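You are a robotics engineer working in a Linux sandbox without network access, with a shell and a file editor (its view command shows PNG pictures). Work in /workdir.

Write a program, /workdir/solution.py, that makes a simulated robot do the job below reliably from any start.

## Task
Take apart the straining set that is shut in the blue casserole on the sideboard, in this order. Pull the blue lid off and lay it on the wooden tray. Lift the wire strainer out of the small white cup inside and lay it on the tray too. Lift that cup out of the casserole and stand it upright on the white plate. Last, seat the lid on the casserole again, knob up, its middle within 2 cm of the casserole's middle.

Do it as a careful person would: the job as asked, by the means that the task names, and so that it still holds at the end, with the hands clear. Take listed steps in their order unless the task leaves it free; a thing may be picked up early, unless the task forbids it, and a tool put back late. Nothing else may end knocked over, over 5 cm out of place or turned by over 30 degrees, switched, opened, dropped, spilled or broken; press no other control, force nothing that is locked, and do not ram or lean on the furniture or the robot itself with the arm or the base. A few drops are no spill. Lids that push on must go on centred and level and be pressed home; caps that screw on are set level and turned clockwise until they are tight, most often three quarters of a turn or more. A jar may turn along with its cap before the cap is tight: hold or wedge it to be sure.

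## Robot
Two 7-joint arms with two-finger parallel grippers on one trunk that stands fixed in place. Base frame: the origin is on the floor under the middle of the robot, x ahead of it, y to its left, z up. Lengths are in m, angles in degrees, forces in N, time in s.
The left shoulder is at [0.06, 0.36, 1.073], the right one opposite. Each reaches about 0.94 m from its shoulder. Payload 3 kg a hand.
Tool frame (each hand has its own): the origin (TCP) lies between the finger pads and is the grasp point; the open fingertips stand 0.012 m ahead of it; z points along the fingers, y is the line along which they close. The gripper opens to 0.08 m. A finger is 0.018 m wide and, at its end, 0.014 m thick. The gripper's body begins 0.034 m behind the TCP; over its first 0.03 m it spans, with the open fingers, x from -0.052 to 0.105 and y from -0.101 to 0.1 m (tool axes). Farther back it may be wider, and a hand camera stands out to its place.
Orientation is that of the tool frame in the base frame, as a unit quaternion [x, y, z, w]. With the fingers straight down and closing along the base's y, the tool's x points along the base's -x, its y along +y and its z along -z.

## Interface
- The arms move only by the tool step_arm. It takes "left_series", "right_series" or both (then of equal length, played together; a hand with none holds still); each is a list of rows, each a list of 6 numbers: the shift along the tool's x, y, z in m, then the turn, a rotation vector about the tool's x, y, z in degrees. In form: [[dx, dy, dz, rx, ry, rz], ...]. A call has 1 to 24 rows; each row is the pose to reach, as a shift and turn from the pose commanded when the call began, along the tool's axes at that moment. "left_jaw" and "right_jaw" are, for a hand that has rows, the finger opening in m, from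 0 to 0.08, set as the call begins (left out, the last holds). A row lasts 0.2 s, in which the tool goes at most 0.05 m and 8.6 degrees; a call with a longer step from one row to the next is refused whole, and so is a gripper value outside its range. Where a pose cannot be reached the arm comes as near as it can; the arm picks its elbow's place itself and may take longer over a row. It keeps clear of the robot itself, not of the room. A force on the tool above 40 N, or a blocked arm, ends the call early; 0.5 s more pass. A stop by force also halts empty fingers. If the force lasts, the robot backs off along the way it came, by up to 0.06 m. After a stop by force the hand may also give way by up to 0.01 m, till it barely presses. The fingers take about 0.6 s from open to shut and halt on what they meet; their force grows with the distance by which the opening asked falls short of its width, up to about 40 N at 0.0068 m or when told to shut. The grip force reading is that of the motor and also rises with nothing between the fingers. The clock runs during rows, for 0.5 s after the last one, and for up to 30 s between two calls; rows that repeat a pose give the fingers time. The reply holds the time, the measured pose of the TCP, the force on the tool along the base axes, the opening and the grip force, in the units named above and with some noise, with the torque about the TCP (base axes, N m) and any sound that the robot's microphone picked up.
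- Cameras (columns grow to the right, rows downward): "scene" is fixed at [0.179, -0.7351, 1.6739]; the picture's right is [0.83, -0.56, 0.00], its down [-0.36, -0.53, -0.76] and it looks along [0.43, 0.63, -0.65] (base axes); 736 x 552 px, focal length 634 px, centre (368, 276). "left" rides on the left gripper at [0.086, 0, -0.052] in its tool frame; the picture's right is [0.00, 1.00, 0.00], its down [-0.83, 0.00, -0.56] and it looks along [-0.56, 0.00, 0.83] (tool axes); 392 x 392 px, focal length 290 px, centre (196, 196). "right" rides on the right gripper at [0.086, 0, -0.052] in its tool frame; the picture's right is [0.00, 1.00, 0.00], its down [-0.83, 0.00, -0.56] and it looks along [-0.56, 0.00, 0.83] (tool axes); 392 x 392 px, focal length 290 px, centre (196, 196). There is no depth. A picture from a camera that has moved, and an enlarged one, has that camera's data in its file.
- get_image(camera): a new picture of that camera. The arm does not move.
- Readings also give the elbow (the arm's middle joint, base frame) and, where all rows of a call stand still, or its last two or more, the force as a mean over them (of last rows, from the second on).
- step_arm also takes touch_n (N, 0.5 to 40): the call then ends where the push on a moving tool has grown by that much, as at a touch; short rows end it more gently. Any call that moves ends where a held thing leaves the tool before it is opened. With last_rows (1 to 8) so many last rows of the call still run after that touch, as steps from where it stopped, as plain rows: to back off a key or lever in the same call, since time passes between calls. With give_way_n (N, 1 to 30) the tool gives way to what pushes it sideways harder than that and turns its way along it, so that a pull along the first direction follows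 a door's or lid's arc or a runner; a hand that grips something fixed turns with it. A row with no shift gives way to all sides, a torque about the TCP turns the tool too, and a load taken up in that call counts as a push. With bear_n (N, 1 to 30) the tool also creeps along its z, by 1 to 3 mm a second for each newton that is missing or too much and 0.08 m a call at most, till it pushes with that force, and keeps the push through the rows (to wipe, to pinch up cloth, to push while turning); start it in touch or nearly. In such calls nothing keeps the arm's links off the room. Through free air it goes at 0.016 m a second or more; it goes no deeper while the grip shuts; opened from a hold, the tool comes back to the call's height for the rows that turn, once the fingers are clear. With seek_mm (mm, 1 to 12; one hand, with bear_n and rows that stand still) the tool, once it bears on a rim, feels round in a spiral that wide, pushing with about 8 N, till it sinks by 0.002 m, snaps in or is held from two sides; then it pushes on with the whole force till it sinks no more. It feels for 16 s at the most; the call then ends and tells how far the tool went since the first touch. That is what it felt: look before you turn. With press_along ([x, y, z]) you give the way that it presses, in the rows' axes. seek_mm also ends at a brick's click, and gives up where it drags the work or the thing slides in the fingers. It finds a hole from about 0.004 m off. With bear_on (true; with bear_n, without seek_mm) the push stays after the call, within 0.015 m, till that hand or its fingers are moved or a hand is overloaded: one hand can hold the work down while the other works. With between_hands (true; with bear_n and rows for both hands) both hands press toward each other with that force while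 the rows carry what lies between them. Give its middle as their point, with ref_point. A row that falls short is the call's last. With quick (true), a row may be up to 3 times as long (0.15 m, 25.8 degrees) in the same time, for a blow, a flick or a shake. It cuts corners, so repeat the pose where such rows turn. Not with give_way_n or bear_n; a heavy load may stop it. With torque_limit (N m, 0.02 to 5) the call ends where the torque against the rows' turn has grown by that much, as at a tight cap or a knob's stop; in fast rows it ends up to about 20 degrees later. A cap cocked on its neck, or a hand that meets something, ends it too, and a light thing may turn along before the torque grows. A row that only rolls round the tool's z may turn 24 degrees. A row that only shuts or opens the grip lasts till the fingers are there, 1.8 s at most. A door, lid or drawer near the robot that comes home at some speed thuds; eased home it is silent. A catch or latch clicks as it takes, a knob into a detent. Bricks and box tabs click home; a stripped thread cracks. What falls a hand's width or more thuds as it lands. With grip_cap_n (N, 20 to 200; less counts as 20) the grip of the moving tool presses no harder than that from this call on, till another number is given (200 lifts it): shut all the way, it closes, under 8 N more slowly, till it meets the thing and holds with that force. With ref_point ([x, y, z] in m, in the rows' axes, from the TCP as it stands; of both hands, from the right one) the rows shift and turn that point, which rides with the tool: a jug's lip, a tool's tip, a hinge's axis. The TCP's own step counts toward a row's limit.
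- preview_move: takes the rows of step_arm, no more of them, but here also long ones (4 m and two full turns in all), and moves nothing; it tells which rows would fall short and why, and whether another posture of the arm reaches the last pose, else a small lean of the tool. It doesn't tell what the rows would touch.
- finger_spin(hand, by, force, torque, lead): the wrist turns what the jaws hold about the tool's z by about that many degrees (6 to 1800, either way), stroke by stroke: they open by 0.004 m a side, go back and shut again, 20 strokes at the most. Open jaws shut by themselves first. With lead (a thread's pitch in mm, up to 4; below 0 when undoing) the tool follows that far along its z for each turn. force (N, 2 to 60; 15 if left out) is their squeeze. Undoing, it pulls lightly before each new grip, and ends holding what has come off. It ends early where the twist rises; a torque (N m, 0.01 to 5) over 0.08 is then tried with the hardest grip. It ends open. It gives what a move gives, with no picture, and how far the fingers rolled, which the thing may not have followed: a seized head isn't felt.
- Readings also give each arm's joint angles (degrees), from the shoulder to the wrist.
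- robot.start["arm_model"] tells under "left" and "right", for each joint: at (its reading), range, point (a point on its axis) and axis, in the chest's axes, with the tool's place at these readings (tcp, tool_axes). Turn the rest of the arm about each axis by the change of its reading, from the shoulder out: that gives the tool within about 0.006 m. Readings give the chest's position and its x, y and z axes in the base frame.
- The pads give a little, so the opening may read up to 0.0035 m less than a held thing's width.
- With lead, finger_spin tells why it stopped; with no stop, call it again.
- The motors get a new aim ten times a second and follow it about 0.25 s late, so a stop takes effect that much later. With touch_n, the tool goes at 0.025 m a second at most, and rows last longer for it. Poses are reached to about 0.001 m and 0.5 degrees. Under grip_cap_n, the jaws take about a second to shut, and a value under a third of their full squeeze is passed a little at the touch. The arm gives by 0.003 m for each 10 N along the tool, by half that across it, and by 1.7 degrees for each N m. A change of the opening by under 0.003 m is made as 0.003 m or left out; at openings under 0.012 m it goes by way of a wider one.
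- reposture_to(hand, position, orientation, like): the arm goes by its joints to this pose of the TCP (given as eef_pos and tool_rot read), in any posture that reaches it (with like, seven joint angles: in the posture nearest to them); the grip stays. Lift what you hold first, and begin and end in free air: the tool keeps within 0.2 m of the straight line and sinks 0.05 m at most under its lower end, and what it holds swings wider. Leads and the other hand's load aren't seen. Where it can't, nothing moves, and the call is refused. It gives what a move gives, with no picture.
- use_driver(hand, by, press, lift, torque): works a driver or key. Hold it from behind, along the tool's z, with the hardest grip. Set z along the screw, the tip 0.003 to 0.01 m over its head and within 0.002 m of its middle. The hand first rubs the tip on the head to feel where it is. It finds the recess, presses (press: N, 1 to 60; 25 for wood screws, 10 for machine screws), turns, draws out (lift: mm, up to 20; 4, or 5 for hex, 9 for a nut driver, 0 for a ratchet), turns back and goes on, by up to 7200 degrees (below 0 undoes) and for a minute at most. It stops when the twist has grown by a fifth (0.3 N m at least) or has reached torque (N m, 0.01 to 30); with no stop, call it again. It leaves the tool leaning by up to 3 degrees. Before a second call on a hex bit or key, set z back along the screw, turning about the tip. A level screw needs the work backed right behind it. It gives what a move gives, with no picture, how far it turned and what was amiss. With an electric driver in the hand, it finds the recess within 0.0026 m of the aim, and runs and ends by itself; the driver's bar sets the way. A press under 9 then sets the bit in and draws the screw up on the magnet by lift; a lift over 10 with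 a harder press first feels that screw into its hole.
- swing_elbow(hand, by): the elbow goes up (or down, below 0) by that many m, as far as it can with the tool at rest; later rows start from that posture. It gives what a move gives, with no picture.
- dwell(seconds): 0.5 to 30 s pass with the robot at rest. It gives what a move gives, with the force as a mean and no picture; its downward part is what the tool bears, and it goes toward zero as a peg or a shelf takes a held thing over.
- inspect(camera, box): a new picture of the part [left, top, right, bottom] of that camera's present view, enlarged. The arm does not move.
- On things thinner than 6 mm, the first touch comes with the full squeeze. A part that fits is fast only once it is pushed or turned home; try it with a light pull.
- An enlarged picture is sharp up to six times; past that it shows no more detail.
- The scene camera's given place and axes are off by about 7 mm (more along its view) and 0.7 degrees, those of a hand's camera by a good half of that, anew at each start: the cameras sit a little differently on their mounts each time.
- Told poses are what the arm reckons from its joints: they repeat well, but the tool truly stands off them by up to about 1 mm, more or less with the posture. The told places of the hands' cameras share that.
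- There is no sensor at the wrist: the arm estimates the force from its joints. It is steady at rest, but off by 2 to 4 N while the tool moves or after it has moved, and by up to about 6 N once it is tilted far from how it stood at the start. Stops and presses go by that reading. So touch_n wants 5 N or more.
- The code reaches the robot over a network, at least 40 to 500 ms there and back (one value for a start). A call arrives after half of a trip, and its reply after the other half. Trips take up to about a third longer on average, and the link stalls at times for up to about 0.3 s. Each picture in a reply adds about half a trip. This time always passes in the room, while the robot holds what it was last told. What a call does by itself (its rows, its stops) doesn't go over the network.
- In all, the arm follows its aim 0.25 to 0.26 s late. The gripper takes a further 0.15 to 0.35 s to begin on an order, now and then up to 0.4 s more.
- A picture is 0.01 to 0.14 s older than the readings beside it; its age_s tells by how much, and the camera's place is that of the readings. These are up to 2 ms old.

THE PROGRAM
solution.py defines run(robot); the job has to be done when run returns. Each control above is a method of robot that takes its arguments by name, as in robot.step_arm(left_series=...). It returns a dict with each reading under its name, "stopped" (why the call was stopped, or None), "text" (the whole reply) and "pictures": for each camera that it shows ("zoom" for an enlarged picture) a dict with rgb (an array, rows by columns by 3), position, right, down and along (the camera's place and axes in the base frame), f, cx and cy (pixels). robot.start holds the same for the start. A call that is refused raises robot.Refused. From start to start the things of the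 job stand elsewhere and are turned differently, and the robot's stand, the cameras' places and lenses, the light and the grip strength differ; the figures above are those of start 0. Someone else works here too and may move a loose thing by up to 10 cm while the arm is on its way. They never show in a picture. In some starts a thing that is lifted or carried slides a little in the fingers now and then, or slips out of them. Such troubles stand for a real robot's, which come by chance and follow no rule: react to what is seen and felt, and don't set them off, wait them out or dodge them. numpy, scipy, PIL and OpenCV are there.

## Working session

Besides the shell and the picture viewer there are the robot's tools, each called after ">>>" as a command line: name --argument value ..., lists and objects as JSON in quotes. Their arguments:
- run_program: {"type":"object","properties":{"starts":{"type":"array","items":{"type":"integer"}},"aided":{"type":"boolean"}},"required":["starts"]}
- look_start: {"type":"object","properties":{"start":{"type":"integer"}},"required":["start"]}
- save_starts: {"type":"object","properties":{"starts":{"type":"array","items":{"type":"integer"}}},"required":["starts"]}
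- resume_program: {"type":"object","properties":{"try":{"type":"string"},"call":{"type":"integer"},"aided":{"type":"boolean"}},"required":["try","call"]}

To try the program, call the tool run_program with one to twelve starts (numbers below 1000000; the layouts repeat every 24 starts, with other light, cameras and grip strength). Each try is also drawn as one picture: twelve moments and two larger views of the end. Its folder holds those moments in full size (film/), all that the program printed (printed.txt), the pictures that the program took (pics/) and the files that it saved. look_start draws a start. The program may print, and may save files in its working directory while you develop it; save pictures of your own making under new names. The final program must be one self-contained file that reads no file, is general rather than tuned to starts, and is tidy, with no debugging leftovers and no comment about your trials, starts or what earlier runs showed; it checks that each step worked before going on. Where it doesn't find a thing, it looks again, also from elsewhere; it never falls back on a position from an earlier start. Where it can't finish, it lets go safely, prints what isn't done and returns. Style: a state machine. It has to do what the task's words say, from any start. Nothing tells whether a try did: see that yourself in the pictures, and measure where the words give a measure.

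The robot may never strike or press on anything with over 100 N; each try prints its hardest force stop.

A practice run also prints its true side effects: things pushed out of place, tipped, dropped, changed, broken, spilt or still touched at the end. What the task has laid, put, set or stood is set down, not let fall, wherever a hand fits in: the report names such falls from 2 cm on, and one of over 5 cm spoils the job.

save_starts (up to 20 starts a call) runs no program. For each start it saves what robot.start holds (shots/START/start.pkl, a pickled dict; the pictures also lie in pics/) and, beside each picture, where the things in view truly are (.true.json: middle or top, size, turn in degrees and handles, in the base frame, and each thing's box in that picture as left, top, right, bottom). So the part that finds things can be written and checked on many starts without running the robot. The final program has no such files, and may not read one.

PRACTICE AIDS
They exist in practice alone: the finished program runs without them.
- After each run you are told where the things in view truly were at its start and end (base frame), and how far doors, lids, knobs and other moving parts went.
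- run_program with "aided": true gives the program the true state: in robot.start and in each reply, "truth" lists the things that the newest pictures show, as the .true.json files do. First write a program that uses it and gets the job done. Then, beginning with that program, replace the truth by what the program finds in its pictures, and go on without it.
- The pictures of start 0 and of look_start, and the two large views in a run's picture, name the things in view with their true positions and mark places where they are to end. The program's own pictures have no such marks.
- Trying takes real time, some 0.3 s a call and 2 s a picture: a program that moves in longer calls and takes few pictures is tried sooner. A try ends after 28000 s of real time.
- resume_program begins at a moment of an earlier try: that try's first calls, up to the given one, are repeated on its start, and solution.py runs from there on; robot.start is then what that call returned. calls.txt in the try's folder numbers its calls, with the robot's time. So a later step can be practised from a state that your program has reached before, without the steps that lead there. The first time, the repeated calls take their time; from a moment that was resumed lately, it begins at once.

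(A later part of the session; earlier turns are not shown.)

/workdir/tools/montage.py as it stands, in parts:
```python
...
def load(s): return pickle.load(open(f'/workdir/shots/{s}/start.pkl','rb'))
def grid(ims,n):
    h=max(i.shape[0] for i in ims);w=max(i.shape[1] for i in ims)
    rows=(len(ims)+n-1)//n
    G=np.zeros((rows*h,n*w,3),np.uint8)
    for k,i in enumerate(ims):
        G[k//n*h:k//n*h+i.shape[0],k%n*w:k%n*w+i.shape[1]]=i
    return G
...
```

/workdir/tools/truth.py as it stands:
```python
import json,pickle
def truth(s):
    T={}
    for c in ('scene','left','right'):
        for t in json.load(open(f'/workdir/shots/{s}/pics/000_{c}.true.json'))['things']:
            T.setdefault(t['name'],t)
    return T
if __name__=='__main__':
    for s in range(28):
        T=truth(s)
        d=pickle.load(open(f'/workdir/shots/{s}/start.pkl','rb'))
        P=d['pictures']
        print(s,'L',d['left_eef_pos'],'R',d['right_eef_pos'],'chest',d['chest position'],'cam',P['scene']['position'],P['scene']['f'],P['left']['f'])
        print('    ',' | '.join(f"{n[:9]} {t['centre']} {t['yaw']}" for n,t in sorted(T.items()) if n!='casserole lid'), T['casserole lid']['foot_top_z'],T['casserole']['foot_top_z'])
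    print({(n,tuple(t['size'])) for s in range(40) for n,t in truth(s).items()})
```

```bash
cd /workdir && ls -la . src tools view | head -120 && cat src/1_geometry.py
```

```text
.:
total 40
drwxr-xr-x  9 agent agent 4096 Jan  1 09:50 .
drwxr-xr-x 22 root  root  4096 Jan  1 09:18 ..
drwxr-xr-x  2 agent agent 4096 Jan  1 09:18 pics
drwxr-xr-x 16 agent agent 4096 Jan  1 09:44 runs
drwxr-xr-x 42 agent agent 4096 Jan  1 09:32 shots
-rw-r--r--  1 agent agent 2977 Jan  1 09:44 solution.py
drwxr-xr-x  2 agent agent 4096 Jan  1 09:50 src
drwxr-xr-x  3 agent agent 4096 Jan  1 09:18 start0
drwxr-xr-x  2 agent agent 4096 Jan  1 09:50 tools
drwxr-xr-x  2 agent agent 4096 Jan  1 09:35 view

src:
total 32
drwxr-xr-x 2 agent agent  4096 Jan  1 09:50 .
drwxr-xr-x 9 agent agent  4096 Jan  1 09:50 ..
-rw-r--r-- 1 agent agent  3747 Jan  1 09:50 1_geometry.py
-rw-r--r-- 1 agent agent  5775 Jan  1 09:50 2_things.py
-rw-r--r-- 1 agent agent 10162 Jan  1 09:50 3_sight.py

tools:
total 64
drwxr-xr-x 2 agent agent 4096 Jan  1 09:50 .
drwxr-xr-x 9 agent agent 4096 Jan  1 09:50 ..
-rw-r--r-- 1 agent agent 1466 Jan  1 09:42 K.pkl
-rw-r--r-- 1 agent agent 2110 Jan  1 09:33 base.py
-rw-r--r-- 1 agent agent 1065 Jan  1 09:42 geo1.py
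-rw-r--r-- 1 agent agent  658 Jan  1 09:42 geo2.py
-rw-r--r-- 1 agent agent 1852 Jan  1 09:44 geo3.py
-rw-r--r-- 1 agent agent  676 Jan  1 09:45 geo4.py
-rw-r--r-- 1 agent agent 1709 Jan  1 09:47 geo5.py
-rw-r--r-- 1 agent agent  210 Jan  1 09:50 lib.py
-rw-r--r-- 1 agent agent  448 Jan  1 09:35 mont.py
-rw-r--r-- 1 agent agent  672 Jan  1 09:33 montage.py
-rw-r--r-- 1 agent agent  605 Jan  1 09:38 reach.py
-rw-r--r-- 1 agent agent 1111 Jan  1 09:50 t_coarse.py
-rw-r--r-- 1 agent agent  795 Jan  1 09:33 truth.py
-rw-r--r-- 1 agent agent 3122 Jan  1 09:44 vis.py

view:
total 14524
drwxr-xr-x 2 agent agent    4096 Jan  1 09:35 .
drwxr-xr-x 9 agent agent    4096 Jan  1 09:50 ..
-rw-r--r-- 1 agent agent 2143500 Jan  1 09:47 m.png
-rw-r--r-- 1 agent agent 3170673 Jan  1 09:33 scenes0.png
-rw-r--r-- 1 agent agent 3310172 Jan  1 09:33 scenes1.png
-rw-r--r-- 1 agent agent 3201081 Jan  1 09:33 scenes2.png
-rw-r--r-- 1 agent agent 3026557 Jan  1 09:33 scenes3.png
"""Take the straining set out of the blue casserole and shut the casserole again.

A state machine (class Job) does the four transfers in turn: the lid to the tray, the
strainer to the tray, the cup to the plate, the lid back on the casserole. Things are
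found by fitting their outlines to the pictures; grips and set-down places are chosen
for reach and for the hand's clearance; every transfer is checked by grip, touch and
sight, and done again if it did not work.

Lengths are in m, angles in degrees, forces in N. A pose is a 4 x 4 matrix in the base
frame, and most functions take whole stacks of poses.
"""
from dataclasses import dataclass, field
from enum import Enum, auto
from itertools import product

import cv2
import numpy as np
from scipy.optimize import least_squares
from scipy.spatial.transform import Rotation


# ------------------------------------------------------------------------ geometry

def shift(x=0.0, y=0.0, z=0.0):
    """Pure translations; the arguments broadcast."""
    offset = np.stack(np.broadcast_arrays(x, y, z), -1)
    poses = np.tile(np.eye(4), offset.shape[:-1] + (1, 1))
    poses[..., :3, 3] = offset
    return poses


def turn(x=0.0, y=0.0, z=0.0):
    """Pure rotations by a rotation vector; the arguments broadcast."""
    vector = np.stack(np.broadcast_arrays(x, y, z), -1).astype(float)
    poses = np.tile(np.eye(4), vector.shape[:-1] + (1, 1))
    matrices = Rotation.from_rotvec(vector.reshape(-1, 3), degrees=True).as_matrix()
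    poses[..., :3, :3] = matrices.reshape(vector.shape + (3,))
    return poses


def make_pose(position, rotation):
    pose = shift(*position)
    pose[:3, :3] = rotation.as_matrix()
    return pose


def nudge(poses, steps):
    """Poses shifted along the base axes and turned about their own, by rows of six."""
    steps = np.moveaxis(steps, -1, 0)
    return shift(*steps[:3]) @ poses @ turn(*steps[3:])


def raised(poses, height):
    return shift(z=height) @ poses


def inverse(poses):
    return np.linalg.inv(poses)


def place_of(poses):
    return poses[..., :3, 3]


def transform(poses, points):
    return points @ np.swapaxes(poses[..., :3, :3], -1, -2) + poses[..., None, :3, 3]


def rotation_vector(pose):
    return Rotation.from_matrix(pose[:3, :3]).as_rotvec(degrees=True)


def lean_of(poses):
    """Angle between a pose's z axis and the vertical."""
    return np.degrees(np.arccos(np.clip(poses[..., 2, 2], -1, 1)))


def gap_xy(a, b):
    return np.linalg.norm(place_of(a)[..., :2] - place_of(b)[..., :2], axis=-1)


def unit(vectors):
    return vectors / np.maximum(np.linalg.norm(vectors, axis=-1, keepdims=True), 1e-9)


def wrap(angle, middle=0.0):
    return (angle - middle + 180) % 360 - 180 + middle


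def ramp(value, zero, one):
    return np.clip((value - zero) / (one - zero), 0, 1)


def grid(*axes):
    """All combinations of the given values, as one flat array for each axis."""
    return [values.ravel() for values in np.meshgrid(*axes, indexing="ij")]


def span(half, step):
    count = int(round(half / step))
    return np.arange(-count, count + 1) * step


def circle(radius, z=0.0, count=48):
    """Points and tangents of a circle about the z axis."""
    angle = np.linspace(0, 2 * np.pi, count, endpoint=False)
    cos, sin = np.cos(angle), np.sin(angle)
    return np.c_[radius * cos, radius * sin, np.full(count, z)], np.c_[-sin, cos, 0 * cos]


def line(start, end, count):
    """Points and tangents along a straight edge."""
    start, end = np.array(start, float), np.array(end, float)
    share = (np.arange(count)[:, None] + 0.5) / count
    return start + share * (end - start), np.tile(unit(end - start), (count, 1))


def box(xs, ys, zs):
    return np.array(list(product(xs, ys, zs)), float)
```

```bash
cd /workdir && cat src/2_things.py src/3_sight.py tools/lib.py tools/t_coarse.py
```

```text
# -------------------------------------------------------------------------- things

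TOP = 0.82                  # height of the sideboard's top
POT_RIM = 0.111             # heights over the sideboard's top
POT_FLOOR = 0.006
TRAY_FLOOR = 0.009
PLATE_RIM = 0.020
PLATE_FLOOR = 0.007
TRAY_INSIDE = np.array([0.219, 0.144])      # half length and half width within the walls
LID_RADIUS = 0.1224
LID_SKIRT = 0.0095          # the lid's rim over its lowest edge
LID_SEATED = 0.0025         # the lid's rim over the casserole's when it is shut
KNOB_GRIP = 0.039           # where the knob is gripped, over the lid's rim
CUP_HEIGHT = 0.044
CUP_WALL = 0.0425           # radius of the middle of the cup's wall
SIEVE_RING = 0.0335
SIEVE_GRIP = 0.062          # where the handle is gripped, from the middle of the ring
SIEVE_LENGTH = 0.14         # from the middle of the ring to the end of the handle
SIEVE_DEPTH = 0.0335        # the ring's middle over a flat top that the strainer lies on
SIEVE_PITCH = 13.0          # slope of the handle when it lies there


@dataclass
class Shape:
    """A thing's outline, colours and solid parts, in its own frame."""
    curves: list            # (points, tangents[, direction from which they are seen])
    patches: list           # (points, colour, weight)
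    coarse: float           # widest and narrowest blur of its edges in the search
    fine: float
    rings: list             # solids: (inner radius, outer radius, top)
    blocks: list = field(default_factory=list)      # (x, y, half x, half y, top)

    def __post_init__(self):
        self.points = np.concatenate([curve[0] for curve in self.curves])
        self.tangents = np.concatenate([curve[1] for curve in self.curves])
        self.facing = np.concatenate([np.tile(curve[2] if len(curve) > 2 else (0, 0, 0),
                                              (len(curve[0]), 1)) for curve in self.curves])

    def distance(self, pose, points, flat=False):
        """From base-frame points to the solids; with flat, as seen from above."""
        x, y, z = np.moveaxis(transform(inverse(pose), points), -1, 0)
        radius = np.hypot(x, y)
        parts = [(np.maximum(inner - radius, radius - outer), top)
                 for inner, outer, top in self.rings]
        parts += [(np.maximum(abs(x - bx) - half_x, abs(y - by) - half_y), top)
                  for bx, by, half_x, half_y, top in self.blocks]
        nearest = np.inf
        for beside, top in parts:
            above = -1.0 if flat else z - top
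            outside = np.hypot(np.maximum(beside, 0), np.maximum(above, 0))
            nearest = np.minimum(nearest, outside + np.minimum(np.maximum(beside, above), 0))
        return nearest


def tray_shape():
    """Origin under the middle of the floor, x along the long side."""
    length, width, side, end = 0.23, 0.155, 0.044, 0.062
    curves, blocks = [], []
    for s in (-1, 1):
        curves += [
            (*line((-length, s * width, 0), (length, s * width, 0), 20), (0, s, 0)),
            (*line((-length, s * width, side), (length, s * width, side), 20), (0, -s, 0)),
            (*line((s * length, -width, 0), (s * length, width, 0), 16), (s, 0, 0)),
            (*line((s * length, -0.07, end), (s * length, 0.07, end), 8), (-s, 0, 0))]
        curves += [(*line((s * length, t * 0.075, end), (s * length, t * width, side), 4),
                    (-s, 0, 0)) for t in (-1, 1)]
        blocks += [(0, s * 0.1495, length, 0.0055, side), (s * 0.2245, 0, 0.0055, width, end)]
    inside = np.r_[box(span(0.2, 0.08), (-0.13, 0.13), [0.02]),
                   box((-0.21, 0.21), (-0.11, 0, 0.11), [0.02])]
    around = np.r_[box(span(0.2, 0.1), (-0.2, 0.2), [0.02]),
                   box((-0.28, 0.28), (-0.11, 0, 0.11), [0.02])]
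    return Shape(curves, [(inside, "wood", 1.5), (around, "wood", -1.5)], 0.012, 0.001, [],
                 blocks + [(0, 0, length, width, TRAY_FLOOR)])


def strainer_shape():
    """Origin in the middle of the ring, x along the handle, z out of the bowl."""
    curves = [circle(SIEVE_RING, count=28), line((-0.0465, -0.005, 0), (-0.0465, 0.005, 0), 1),
              line((SIEVE_LENGTH, -0.004, 0), (SIEVE_LENGTH, 0.004, 0), 1)]
    for s in (-1, 1):
        curves += [line((0.037, s * 0.0097, 0), (0.053, s * 0.006, 0), 3),
                   line((0.053, s * 0.006, 0), (0.133, s * 0.008, 0), 11),
                   line((-0.044, s * 0.0075, 0), (-0.037, s * 0.0075, 0), 1)]
    return Shape(curves, [(circle(0.015, -0.004, 8)[0], "mesh", 0.5)], 0.004, 0.0016,
                 [(-1, 0.036, 0.002)], [(0.046, 0, 0.095, 0.01, 0.002)])


# Round things have their origin in the middle of the rim.
SHAPES = {
    "lid": Shape([circle(LID_RADIUS, count=72), circle(0.0198, 0.0455, 12)],
                 [(np.r_[circle(0.06, 0.015, 8)[0], circle(0.1, 0.006, 16)[0]], "blue", 1.0),
                  (circle(0.008, 0.05, 4)[0], "blue", -0.4)], 0.01, 0.0007,
                 [(-1, 0.123, 0.01), (-1, 0.09, 0.017), (-1, 0.055, 0.023), (-1, 0.021, 0.052)]),
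    "casserole": Shape([circle(0.119, count=72)],
                       [(circle(0.09, 0, 16)[0], "blue", -0.5),
                        (circle(0.1, 0, 16)[0], "dark", -0.5)], 0.01, 0.0016,
                       [(0.114, 0.155, 0), (-1, 0.12, POT_FLOOR - POT_RIM)]),
    "plate": Shape([circle(0.105, count=60)],
                   [(np.r_[circle(0.06, -0.01, 6)[0], circle(0.09, 0, 12)[0]], "white", 1.0),
                    (circle(0.125, 0, 16)[0], "dark", 0.7)], 0.01, 0.0007,
                   [(0.075, 0.105, 0.001), (-1, 0.1, PLATE_FLOOR - PLATE_RIM)]),
    "cup": Shape([circle(CUP_WALL)], [], 0.004, 0.002,
                 [(0.04, 0.045, 0.002), (-1, 0.045, -0.038)]),
    "tray": tray_shape(),
    "strainer": strainer_shape(),
}


# --------------------------------------------------------------------------- sight

class View:
    """One picture, with its camera and the image measures that outlines are fitted to."""

    def __init__(self, camera, picture, mounts):
        self.camera = camera
        self.mounts = mounts        # by camera: how it truly sits against what is told
        axes = np.array([picture["right"], picture["down"], picture["along"]]).T
        self.told = make_pose(picture["position"], Rotation.from_matrix(axes))
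        self.focal = picture["f"]
        self.centre = np.array([picture["cx"], picture["cy"]], np.float32) - 0.5
        self.rgb = picture["rgb"].astype(np.float32)
        self.free = np.ones(self.rgb.shape[:2], np.float32)
        self.cache = {}

        tone = cv2.GaussianBlur(np.sqrt(self.rgb / 255), (0, 0), 0.8)
        dx = cv2.Sobel(tone, cv2.CV_32F, 1, 0) / 8
        dy = cv2.Sobel(tone, cv2.CV_32F, 0, 1) / 8
        self.energy = (dx * dx + dy * dy).sum(-1)
        self.grain = 6 * float(np.quantile(self.energy, 0.4)) + 2e-5
        # Edge directions as doubled angles, so that both flanks of a wire agree.
        self.direction = np.dstack([(dy * dy - dx * dx).sum(-1), -2 * (dx * dy).sum(-1)])

    @property
    def pose(self):
        return self.told @ self.mounts[self.camera]

    def pixels(self, points):
        """Picture places of points in the camera's frame; far off for those behind it."""
        depth = points[..., 2:]
        places = self.centre + self.focal * points[..., :2] / np.maximum(depth, 0.01)
        return np.where(depth > 0.01, places, np.float32(-1e4))

    def hide(self, points, radius):
        """Leave out of all fits what lies behind a convex body about these points."""
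        local = transform(inverse(self.pose), points)
        local = local[local[:, 2] > 0.02]
        if len(local):
            spread = (local[:, None] + circle(radius, count=12)[0]).reshape(-1, 3)
            outline = cv2.convexHull(self.pixels(spread).clip(-3e4, 3e4).astype(np.int32))
            cv2.fillConvexPoly(self.free, outline, 0.0)

    def colour(self, name):
        """How much each pixel is of that kind, from 0 to 1, and whether it is free."""
        if name not in self.cache:
            red, green, blue = np.moveaxis(np.log(cv2.GaussianBlur(self.rgb, (0, 0), 2) + 4), -1, 0)
            if name == "blue":
                share = ramp(blue - red, 0.45, 0.65) * ramp(blue - green, 0.02, 0.14)
            elif name == "wood":
                share = ramp(red - blue, 0.28, 0.45) * ramp(red - green, -0.14, -0.04)
            elif name == "white":
                share = ramp(green, 4.2, 4.6) * ramp(abs(blue - green + 0.05), 0.24, 0.14)
            elif name == "dark":
                share = ramp(green, 4.3, 3.9)
            else:
                aligned = np.linalg.norm(cv2.GaussianBlur(self.direction, (0, 0), 3), axis=-1)
                jumbled = cv2.GaussianBlur(self.energy, (0, 0), 3) - aligned
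                share = ramp(jumbled / self.grain, 0.5, 3.0)
            self.cache[name] = np.dstack([share, self.free]).astype(np.float32)
        return self.cache[name]

    def edges(self, blur, distance, even):
        """The edge field, blurred by so many metres at that distance, and what is free.

        With even, faint and strong edges count alike.
        """
        level = max(round(2 * np.log2(blur * self.focal / max(distance, 0.05))), -1)
        if (level, even) not in self.cache:
            sigma = 2 ** (level / 2)
            power = self.energy + self.grain
            scale = max(1.0, sigma / 2) / power if even else 1 / np.sqrt(power * self.grain)
            flow = cv2.GaussianBlur(self.direction * (scale * self.free)[..., None], (0, 0), sigma)
            self.cache[level, even] = np.dstack([flow, self.free]).astype(np.float32)
        return self.cache[level, even]


def sample(image, places):
    places = places.astype(np.float32)
    return cv2.remap(image, places[..., 0], places[..., 1], cv2.INTER_LINEAR)


def outline_in(view, shape, poses, every=1):
    """Picture places and directions of a shape's outline, and which of it faces the camera."""
    local = (inverse(view.pose) @ poses).astype(np.float32)
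    turned = np.swapaxes(local[..., :3, :3], -1, -2)
    points = transform(local, shape.points[::every].astype(np.float32))
    tangents = shape.tangents[::every].astype(np.float32) @ turned
    facing = (shape.facing[::every].astype(np.float32) @ turned * points).sum(-1) <= 0
    along = unit(tangents[..., :2] * points[..., 2:] - points[..., :2] * tangents[..., 2:])
    return view.pixels(points), along, facing


def agreement(flow, along):
    """How well the sampled edge field runs along the given directions."""
    x, y = along[..., 0], along[..., 1]
    return flow[..., 0] * (x * x - y * y) + flow[..., 1] * 2 * x * y


def distance_from(view, poses):
    return float(np.median(np.linalg.norm(place_of(poses) - place_of(view.pose), axis=-1)))


def likeness(shape, poses, views, blur, every=1):
    """For each pose, how much the pictures look as if the shape stood there."""
    if len(poses) > 8000:
        return np.concatenate([likeness(shape, part, views, blur, every)
                               for part in np.array_split(poses, len(poses) // 4000)])
    found, seen = 0.0, 0.15 * len(shape.points[::every])
    for view in views:
        places, along, facing = outline_in(view, shape, poses, every)
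        flow = sample(view.edges(blur, distance_from(view, poses), True), places)
        found = found + (np.minimum(agreement(flow, along), 0.9) * facing).sum(-1)
        seen = seen + (np.maximum(flow[..., 2], 0.25) * facing).sum(-1)
    score = found / seen
    for points, colour, weight in shape.patches:
        found, seen = 0.0, 0.15 * len(points)
        for view in views:
            local = (inverse(view.pose) @ poses).astype(np.float32)
            share = sample(view.colour(colour), view.pixels(transform(local, points)))
            found = found + (share[..., 0] * share[..., 1]).sum(-1)
            seen = seen + share[..., 1].sum(-1)
        score = score + weight * found / seen
    return score


def nearest_edges(view, shape, pose, reach):
    """For each outline point, the best edge across it within so many pixels."""
    places, along, facing = outline_in(view, shape, pose)
    across = np.c_[-along[:, 1], along[:, 0]]
    offsets = span(reach + 0.5, 0.5)
    flow = sample(view.edges(shape.fine, distance_from(view, pose), False),
                  places[:, None] + offsets[:, None] * across[:, None])
    strength = agreement(flow, along[:, None])
    best = strength[:, 1:-1].argmax(1) + 1
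    before, peak, after = (strength[np.arange(len(best)), best + k] for k in (-1, 0, 1))
    offset = offsets[best] + 0.25 * (before - after) / np.minimum(before - 2 * peak + after, -1e-6)
    seen = facing & (flow[..., 2].min(1) > 0.99)
    good = seen & (peak > 0.35) & (peak >= np.maximum(before, after))
    return places + offset[:, None] * across, across, good, seen


def fit(sightings, camera=None, reaches=(4, 2.5, 2)):
    """Least-squares fit of outlines to edges; returns the poses.

    A sighting is (shape, pose, freedom, views), the freedom being the leeway of the six
    numbers of nudge(). If a camera is named, how it sits on its mount is fitted too.
    """
    mounts = sightings[0][3][0].mounts
    leeway = [freedom for _, _, freedom, _ in sightings]
    if camera:
        leeway.append([0.006] * 3 + [0.6] * 3 if camera == "scene" else [0.003] * 3 + [0.3] * 3)
    leeway = np.array(leeway, float)
    loose = leeway > 0

    def poses_for(values):
        steps = np.zeros(leeway.shape)
        steps[loose] = values * leeway[loose]
        if camera:
            mounts[camera] = nudge(np.eye(4), steps[-1])
        return [nudge(sighting[1], step) for sighting, step in zip(sightings, steps)]

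    def misfit(values, matches):
        poses, errors = poses_for(values), []
        for index, view, (target, across, good, _) in matches:
            places = view.pixels(transform(inverse(view.pose) @ poses[index],
                                           sightings[index][0].points))
            errors.append(((places - target) * across).sum(-1)[good])
        errors = np.concatenate(errors)
        return np.r_[values, 0.7 * np.sign(errors) * np.sqrt(np.log1p((errors / 0.7) ** 2))]

    values = np.zeros(loose.sum())
    poses = [sighting[1] for sighting in sightings]
    for reach in reaches:
        matches = [(index, view, nearest_edges(view, shape, poses[index], reach))
                   for index, (shape, _, _, views) in enumerate(sightings) for view in views]
        values = least_squares(misfit, values, args=(matches,), max_nfev=15, ftol=1e-4).x
        poses = poses_for(values)
    return poses


def support(shape, pose, views):
    """The share of the visible outline that lies on edges, and how much of it is visible."""
    matches = [nearest_edges(view, shape, pose, 2) for view in views]
    good = sum(match[2].sum() for match in matches)
    seen = sum(match[3].sum() for match in matches)
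    return good / max(seen, 1), seen / len(shape.points)


def search(shape, seeds, freedom, views, keep=6):
    """The pose near one of the seeds that matches the pictures best, and its likeness."""
    random = np.random.default_rng(0)
    scores = likeness(shape, seeds, views, shape.coarse, every=2)
    best = []
    while len(best) < keep and scores.max() > -np.inf:
        best.append(seeds[scores.argmax()])
        apart = np.linalg.norm(place_of(seeds) - place_of(best[-1]), axis=-1)
        scores[apart < 3 * shape.coarse] = -np.inf
    best = np.array(best)
    for scale in np.geomspace(1, 0.12, 9):
        steps = random.normal(size=(len(best), 120, 6)) * freedom * scale
        steps[:, 0] = 0
        tries = nudge(best[:, None], steps)
        blur = max(shape.coarse * scale, shape.fine, 0.002)
        scores = likeness(shape, tries.reshape(-1, 4, 4), views, blur).reshape(len(best), -1)
        best = tries[np.arange(len(best)), scores.argmax(1)]
    return best[scores.max(1).argmax()], scores.max()


import glob,types,sys,pickle
def build(): return ''.join(open(f).read() for f in sorted(glob.glob('/workdir/src/*.py')))
S=types.ModuleType('S'); sys.modules['S']=S
exec(compile(build(),'S','exec'),S.__dict__)
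import sys,time; sys.path.insert(0,'tools')
from lib import S; from S import *
from truth import truth
for s in range(0,40,2):
    d=pickle.load(open(f'shots/{s}/start.pkl','rb')) if (pickle:=__import__('pickle')) else 0
    M={c:np.eye(4) for c in('scene','left','right')}
    V=[View(c,p,M) for c,p in d['pictures'].items()]
    T=truth(s); out=[];t0=time.time()
    x,y=grid(np.arange(.25,1.15,.02),np.arange(-1,.65,.02))
    for n,tn,seeds,fr in(('lid','casserole lid',shift(x,y,TOP+POT_RIM+LID_SEATED),[.012,.012,0,0,0,0]),('plate','white plate',shift(x,y,TOP+PLATE_RIM),[.012,.012,0,0,0,0]),
        ('tray','wooden tray',(shift(x,y,TOP)[::3,None]@turn(z=np.arange(0,180,15))).reshape(-1,4,4),[.02,.02,0,0,0,7])):
        p,sc=search(SHAPES[n],seeds,np.array(fr),V)
        p,=fit([(SHAPES[n],p,fr,V)])
        e=(place_of(p)[:2]-T[tn]['centre'][:2])*1e3
        ya=wrap(2*(np.degrees(np.arctan2(p[1,0],p[0,0]))-T[tn]['yaw']))/2 if n=='tray' else 0
        out.append('%s %4.0f %4.0f %4.1f sc %.2f sup %.2f %.1f'%(n,*e,ya,sc,*support(SHAPES[n],p,V)))
    print(s,' | '.join(out),'%.1fs'%(time.time()-t0))
```

```bash
cd /workdir && cat tools/base.py tools/truth.py tools/montage.py tools/mont.py; cat solution.py
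```

```text
import numpy as np, cv2, pickle
from scipy.spatial.transform import Rotation as Rot

def down(yaw):
    """tool pointing down; yaw 0: camera toward -x, fingers close along y"""
    return Rot.from_euler('z', yaw, degrees=True) * Rot.from_quat([0, 1, 0, 0])

class R:
    def __init__(s, robot):
        s.r = robot; s.last = robot.start; s.n = 0
    def pose(s, h):
        return np.array(s.last[h + '_eef_pos']), Rot.from_quat(s.last[h + '_tool_rot'])
    def call(s, name, **k):
        s.last = {**s.last, **getattr(s.r, name)(**k)}
        return s.last
    def show(s, h, tag=''):
        l = s.last
        print(tag, 't', l['clock'], h, l[h + '_eef_pos'], 'F', l[h + '_force'], 'T', l[h + '_ft_torque'], 'w', l[h + '_gripper_width'], 'g', l[h + '_grasp_force'], 'J', l[h + '_joint angles'], 'stop', l['stopped'])
    def move(s, h, p, rot=None, step=0.04, jaw=None, hold=0, **k):
        while True:
            p0, r0 = s.pose(h)
            r1 = r0 if rot is None else rot
            d = r0.inv().apply(np.array(p) - p0); w = (r0.inv() * r1).as_rotvec(degrees=True)
            n = max(1, int(np.ceil(max(np.linalg.norm(d) / step, np.linalg.norm(w) / 8))))
            rows = [list(map(float, np.r_[d, w] * (i + 1) / n)) for i in range(min(n, 24))]
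            rows += [rows[-1]] * min(hold, 24 - len(rows))
            a = {h + '_series': rows}
            if jaw is not None: a[h + '_jaw'] = jaw
            s.call('step_arm', **a, **k)
            s.show(h, 'move')
            if n <= 24 or s.last['stopped']: return s.last
    def jaw(s, h, w, n=4, **k):
        s.call('step_arm', **{h + '_series': [[0] * 6] * n, h + '_jaw': w}, **k); s.show(h, 'jaw')
    def pic(s, cam, tag, box=None):
        r = s.r.get_image(camera=cam) if box is None else s.r.inspect(camera=cam, box=box)
        p = r['pictures'][cam if box is None else 'zoom']
        pickle.dump({'pic': p, 'truth': r.get('truth'), 'state': {k: v for k, v in s.last.items() if k != 'pictures'}}, open(f'{tag}.pkl', 'wb'))
        return r
    def truth(s, name):
        return [t for t in s.last['truth'] if t['name'] == name][0]
import json,pickle
def truth(s):
    T={}
    for c in ('scene','left','right'):
        for t in json.load(open(f'/workdir/shots/{s}/pics/000_{c}.true.json'))['things']:
            T.setdefault(t['name'],t)
    return T
if __name__=='__main__':
    for s in range(28):
        T=truth(s)
        d=pickle.load(open(f'/workdir/shots/{s}/start.pkl','rb'))
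        P=d['pictures']
        print(s,'L',d['left_eef_pos'],'R',d['right_eef_pos'],'chest',d['chest position'],'cam',P['scene']['position'],P['scene']['f'],P['left']['f'])
        print('    ',' | '.join(f"{n[:9]} {t['centre']} {t['yaw']}" for n,t in sorted(T.items()) if n!='casserole lid'), T['casserole lid']['foot_top_z'],T['casserole']['foot_top_z'])
    print({(n,tuple(t['size'])) for s in range(40) for n,t in truth(s).items()})
import pickle,numpy as np,cv2,sys
def load(s): return pickle.load(open(f'/workdir/shots/{s}/start.pkl','rb'))
def grid(ims,n):
    h=max(i.shape[0] for i in ims);w=max(i.shape[1] for i in ims)
    rows=(len(ims)+n-1)//n
    G=np.zeros((rows*h,n*w,3),np.uint8)
    for k,i in enumerate(ims):
        G[k//n*h:k//n*h+i.shape[0],k%n*w:k%n*w+i.shape[1]]=i
    return G
if __name__=='__main__':
    for g in range(4):
        ims=[]
        for s in range(g*6,g*6+6):
            im=load(s)['pictures']['scene']['rgb'][:,:,::-1].copy()
            cv2.putText(im,str(s),(10,30),0,1,(0,0,255),2)
            ims.append(im)
        cv2.imwrite(f'view/scenes{g}.png',grid(ims,3))
import sys,cv2,numpy as np
sys.path.insert(0,'/workdir/tools')
from montage import grid
out=sys.argv[1];n=int(sys.argv[2]);sz=int(sys.argv[3])
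ims=[]
for f in sys.argv[4:]:
    im=cv2.imread(f); k=sz/max(im.shape[:2]); im=cv2.resize(im,None,fx=k,fy=k,interpolation=cv2.INTER_CUBIC if k>1 else cv2.INTER_AREA)
    cv2.putText(im,f.split('/')[1][-9:]+' '+f.split('/')[-1][:-4],(5,15),0,0.5,(0,255,255),1); ims.append(im)
cv2.imwrite(out,grid(ims,n))
import numpy as np, cv2, pickle
from scipy.spatial.transform import Rotation as Rot

def down(yaw):
    """tool pointing down; yaw 0: camera toward -x, fingers close along y"""
    return Rot.from_euler('z', yaw, degrees=True) * Rot.from_quat([0, 1, 0, 0])

class R:
    def __init__(s, robot):
        s.r = robot; s.last = robot.start; s.n = 0
    def pose(s, h):
        return np.array(s.last[h + '_eef_pos']), Rot.from_quat(s.last[h + '_tool_rot'])
    def call(s, name, **k):
        s.last = {**s.last, **getattr(s.r, name)(**k)}
        return s.last
    def show(s, h, tag=''):
        l = s.last
        print(tag, 't', l['clock'], h, l[h + '_eef_pos'], 'F', l[h + '_force'], 'T', l[h + '_ft_torque'], 'w', l[h + '_gripper_width'], 'g', l[h + '_grasp_force'], 'J', l[h + '_joint angles'], 'stop', l['stopped'])
    def move(s, h, p, rot=None, step=0.04, jaw=None, hold=0, **k):
        while True:
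            p0, r0 = s.pose(h)
            r1 = r0 if rot is None else rot
            d = r0.inv().apply(np.array(p) - p0); w = (r0.inv() * r1).as_rotvec(degrees=True)
            n = max(1, int(np.ceil(max(np.linalg.norm(d) / step, np.linalg.norm(w) / 8))))
            rows = [list(map(float, np.r_[d, w] * (i + 1) / n)) for i in range(min(n, 24))]
            rows += [rows[-1]] * min(hold, 24 - len(rows))
            a = {h + '_series': rows}
            if jaw is not None: a[h + '_jaw'] = jaw
            s.call('step_arm', **a, **k)
            s.show(h, 'move')
            if n <= 24 or s.last['stopped']: return s.last
    def jaw(s, h, w, n=4, **k):
        s.call('step_arm', **{h + '_series': [[0] * 6] * n, h + '_jaw': w}, **k); s.show(h, 'jaw')
    def pic(s, cam, tag, box=None):
        r = s.r.get_image(camera=cam) if box is None else s.r.inspect(camera=cam, box=box)
        p = r['pictures'][cam if box is None else 'zoom']
        pickle.dump({'pic': p, 'truth': r.get('truth'), 'state': {k: v for k, v in s.last.items() if k != 'pictures'}}, open(f'{tag}.pkl', 'wb'))
        return r
    def truth(s, name):
        return [t for t in s.last['truth'] if t['name'] == name][0]

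def run(robot):
    r = R(robot)
    r.show = lambda *a: None
    r.move('left', [0.30, 0.36, 1.25])
    S = robot.start['pictures']['scene']
    cam = np.array(S['position']); A = np.array([S['right'], S['down'], S['along']])
    p = np.array([0.42, -0.25, 1.12])
    d = cam - p; d /= np.linalg.norm(d)
    z = np.array([0, 0, -1.]); z -= d * (z @ d); z /= np.linalg.norm(z)
    def shot(tag):
        q = A @ (p - .06 * z - cam); u = S['cx'] + S['f'] * q[0] / q[2]; v = S['cy'] + S['f'] * q[1] / q[2]
        h = S['f'] * .15 / q[2]
        r.pic('scene', tag, [int(u - h * 4 / 3), int(v - h), int(u + h * 4 / 3), int(v + h)])
    y = d if d[1] > 0 else -d
    r.move('right', p, Rot.from_matrix(np.c_[np.cross(y, z), y, z])); shot('a')
    x = d
    r.move('right', p, Rot.from_matrix(np.c_[x, np.cross(z, x), z])); shot('b')
    r.jaw('right', 0.03); shot('c')
```

```bash
cd /workdir && ls runs runs/004_start0 runs/004_start0/pics && python3 - <<'E'
import pickle,cv2,sys
sys.path.insert(0,'tools')
from montage import grid
import numpy as np
ims=[]
for s in (0,3,7):
    for t in ('l0','i0','i1','i2','i3'):
        d=pickle.load(open(f'runs/004_start{s}/{t}.pkl','rb'))
        ims.append(d['pic']['rgb'][:,:,::-1].copy())
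cv2.imwrite('view/m.png',grid(ims,5))
d=pickle.load(open(f'runs/004_start0/i0.pkl','rb'))
print(d['truth']); print(d['state'].keys())
E
```

```text
runs:
003_start6
004_start0
004_start1
004_start10
004_start2
004_start20
004_start21
004_start3
004_start4
004_start5
004_start7
004_start8
004_start9
005_start6

runs/004_start0:
calls.txt
film
film.png
i0.pkl
i1.pkl
i2.pkl
i3.pkl
k0.pkl
k1.pkl
l0.pkl
l1.pkl
l2.pkl
pics
printed.txt
s0.pkl
s1.pkl
solution.py
t0.pkl

runs/004_start0/pics:
000_left.json
000_left.png
000_right.json
000_right.png
000_scene.json
000_scene.png
003_scene.json
003_scene.png
005_right.json
005_right.png
008_right.json
008_right.png
010_right.json
010_right.png
014_right.json
014_right.png
023_right.json
023_right.png
032_right.json
032_right.png
035_right.json
035_right.png
037_right.json
037_right.png
040_right.json
040_right.png
042_right.json
042_right.png
045_scene.json
045_scene.png
[{'name': 'casserole lid', 'centre': [0.871, -0.154, 0.859], 'size': [0.245, 0.245, 0.06], 'yaw': -69.0, 'tilt': 0, 'foot_top_z': [0.829, 0.889], 'handles': [[0.871, -0.154, 0.883]]}, {'name': 'wooden tray', 'centre': [0.938, -0.2, 0.851], 'size': [0.46, 0.31, 0.062], 'yaw': 140.0, 'tilt': 0, 'foot_top_z': [0.82, 0.882], 'handles': [[1.111, -0.343, 0.876], [0.766, -0.056, 0.876]]}, {'name': 'tea strainer', 'centre': [0.575, 0.083, 0.889], 'size': [0.184, 0.065, 0.047], 'yaw': -45.0, 'tilt': 8, 'foot_top_z': [0.854, 0.925], 'handles': [[0.548, 0.11, 0.875]]}, {'name': 'ramekin', 'centre': [0.578, 0.08, 0.849], 'size': [0.09, 0.088, 0.046], 'yaw': -45.0, 'tilt': 0, 'foot_top_z': [0.826, 0.872]}, {'name': 'white plate', 'centre': [0.368, 0.295, 0.83], 'size': [0.21, 0.21, 0.021], 'yaw': -129.0, 'tilt': 0, 'foot_top_z': [0.82, 0.841]}, {'name': 'casserole', 'centre': [0.609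, 0.112, 0.876], 'size': [0.308, 0.243, 0.111], 'yaw': -45.0, 'tilt': 0, 'foot_top_z': [0.82, 0.931], 'handles': [[0.712, 0.009, 0.915], [0.507, 0.214, 0.915]]}]
dict_keys(['stopped', 'text', 'clock', 'left_eef_pos', 'left_tool_rot', 'left_force', 'left_ft_torque', 'left_gripper_width', 'left_grasp_force', 'left_joint angles', 'left_elbow', 'right_eef_pos', 'right_tool_rot', 'right_force', 'right_ft_torque', 'right_gripper_width', 'right_grasp_force', 'right_joint angles', 'right_elbow', 'chest position', 'chest axes', 'truth', 'arm_model', "left joints allow a turn about the tool's z of", "right joints allow a turn about the tool's z of", 'left_mean force', 'right_mean force', 'stopped in row 6 (right hand)'])
```

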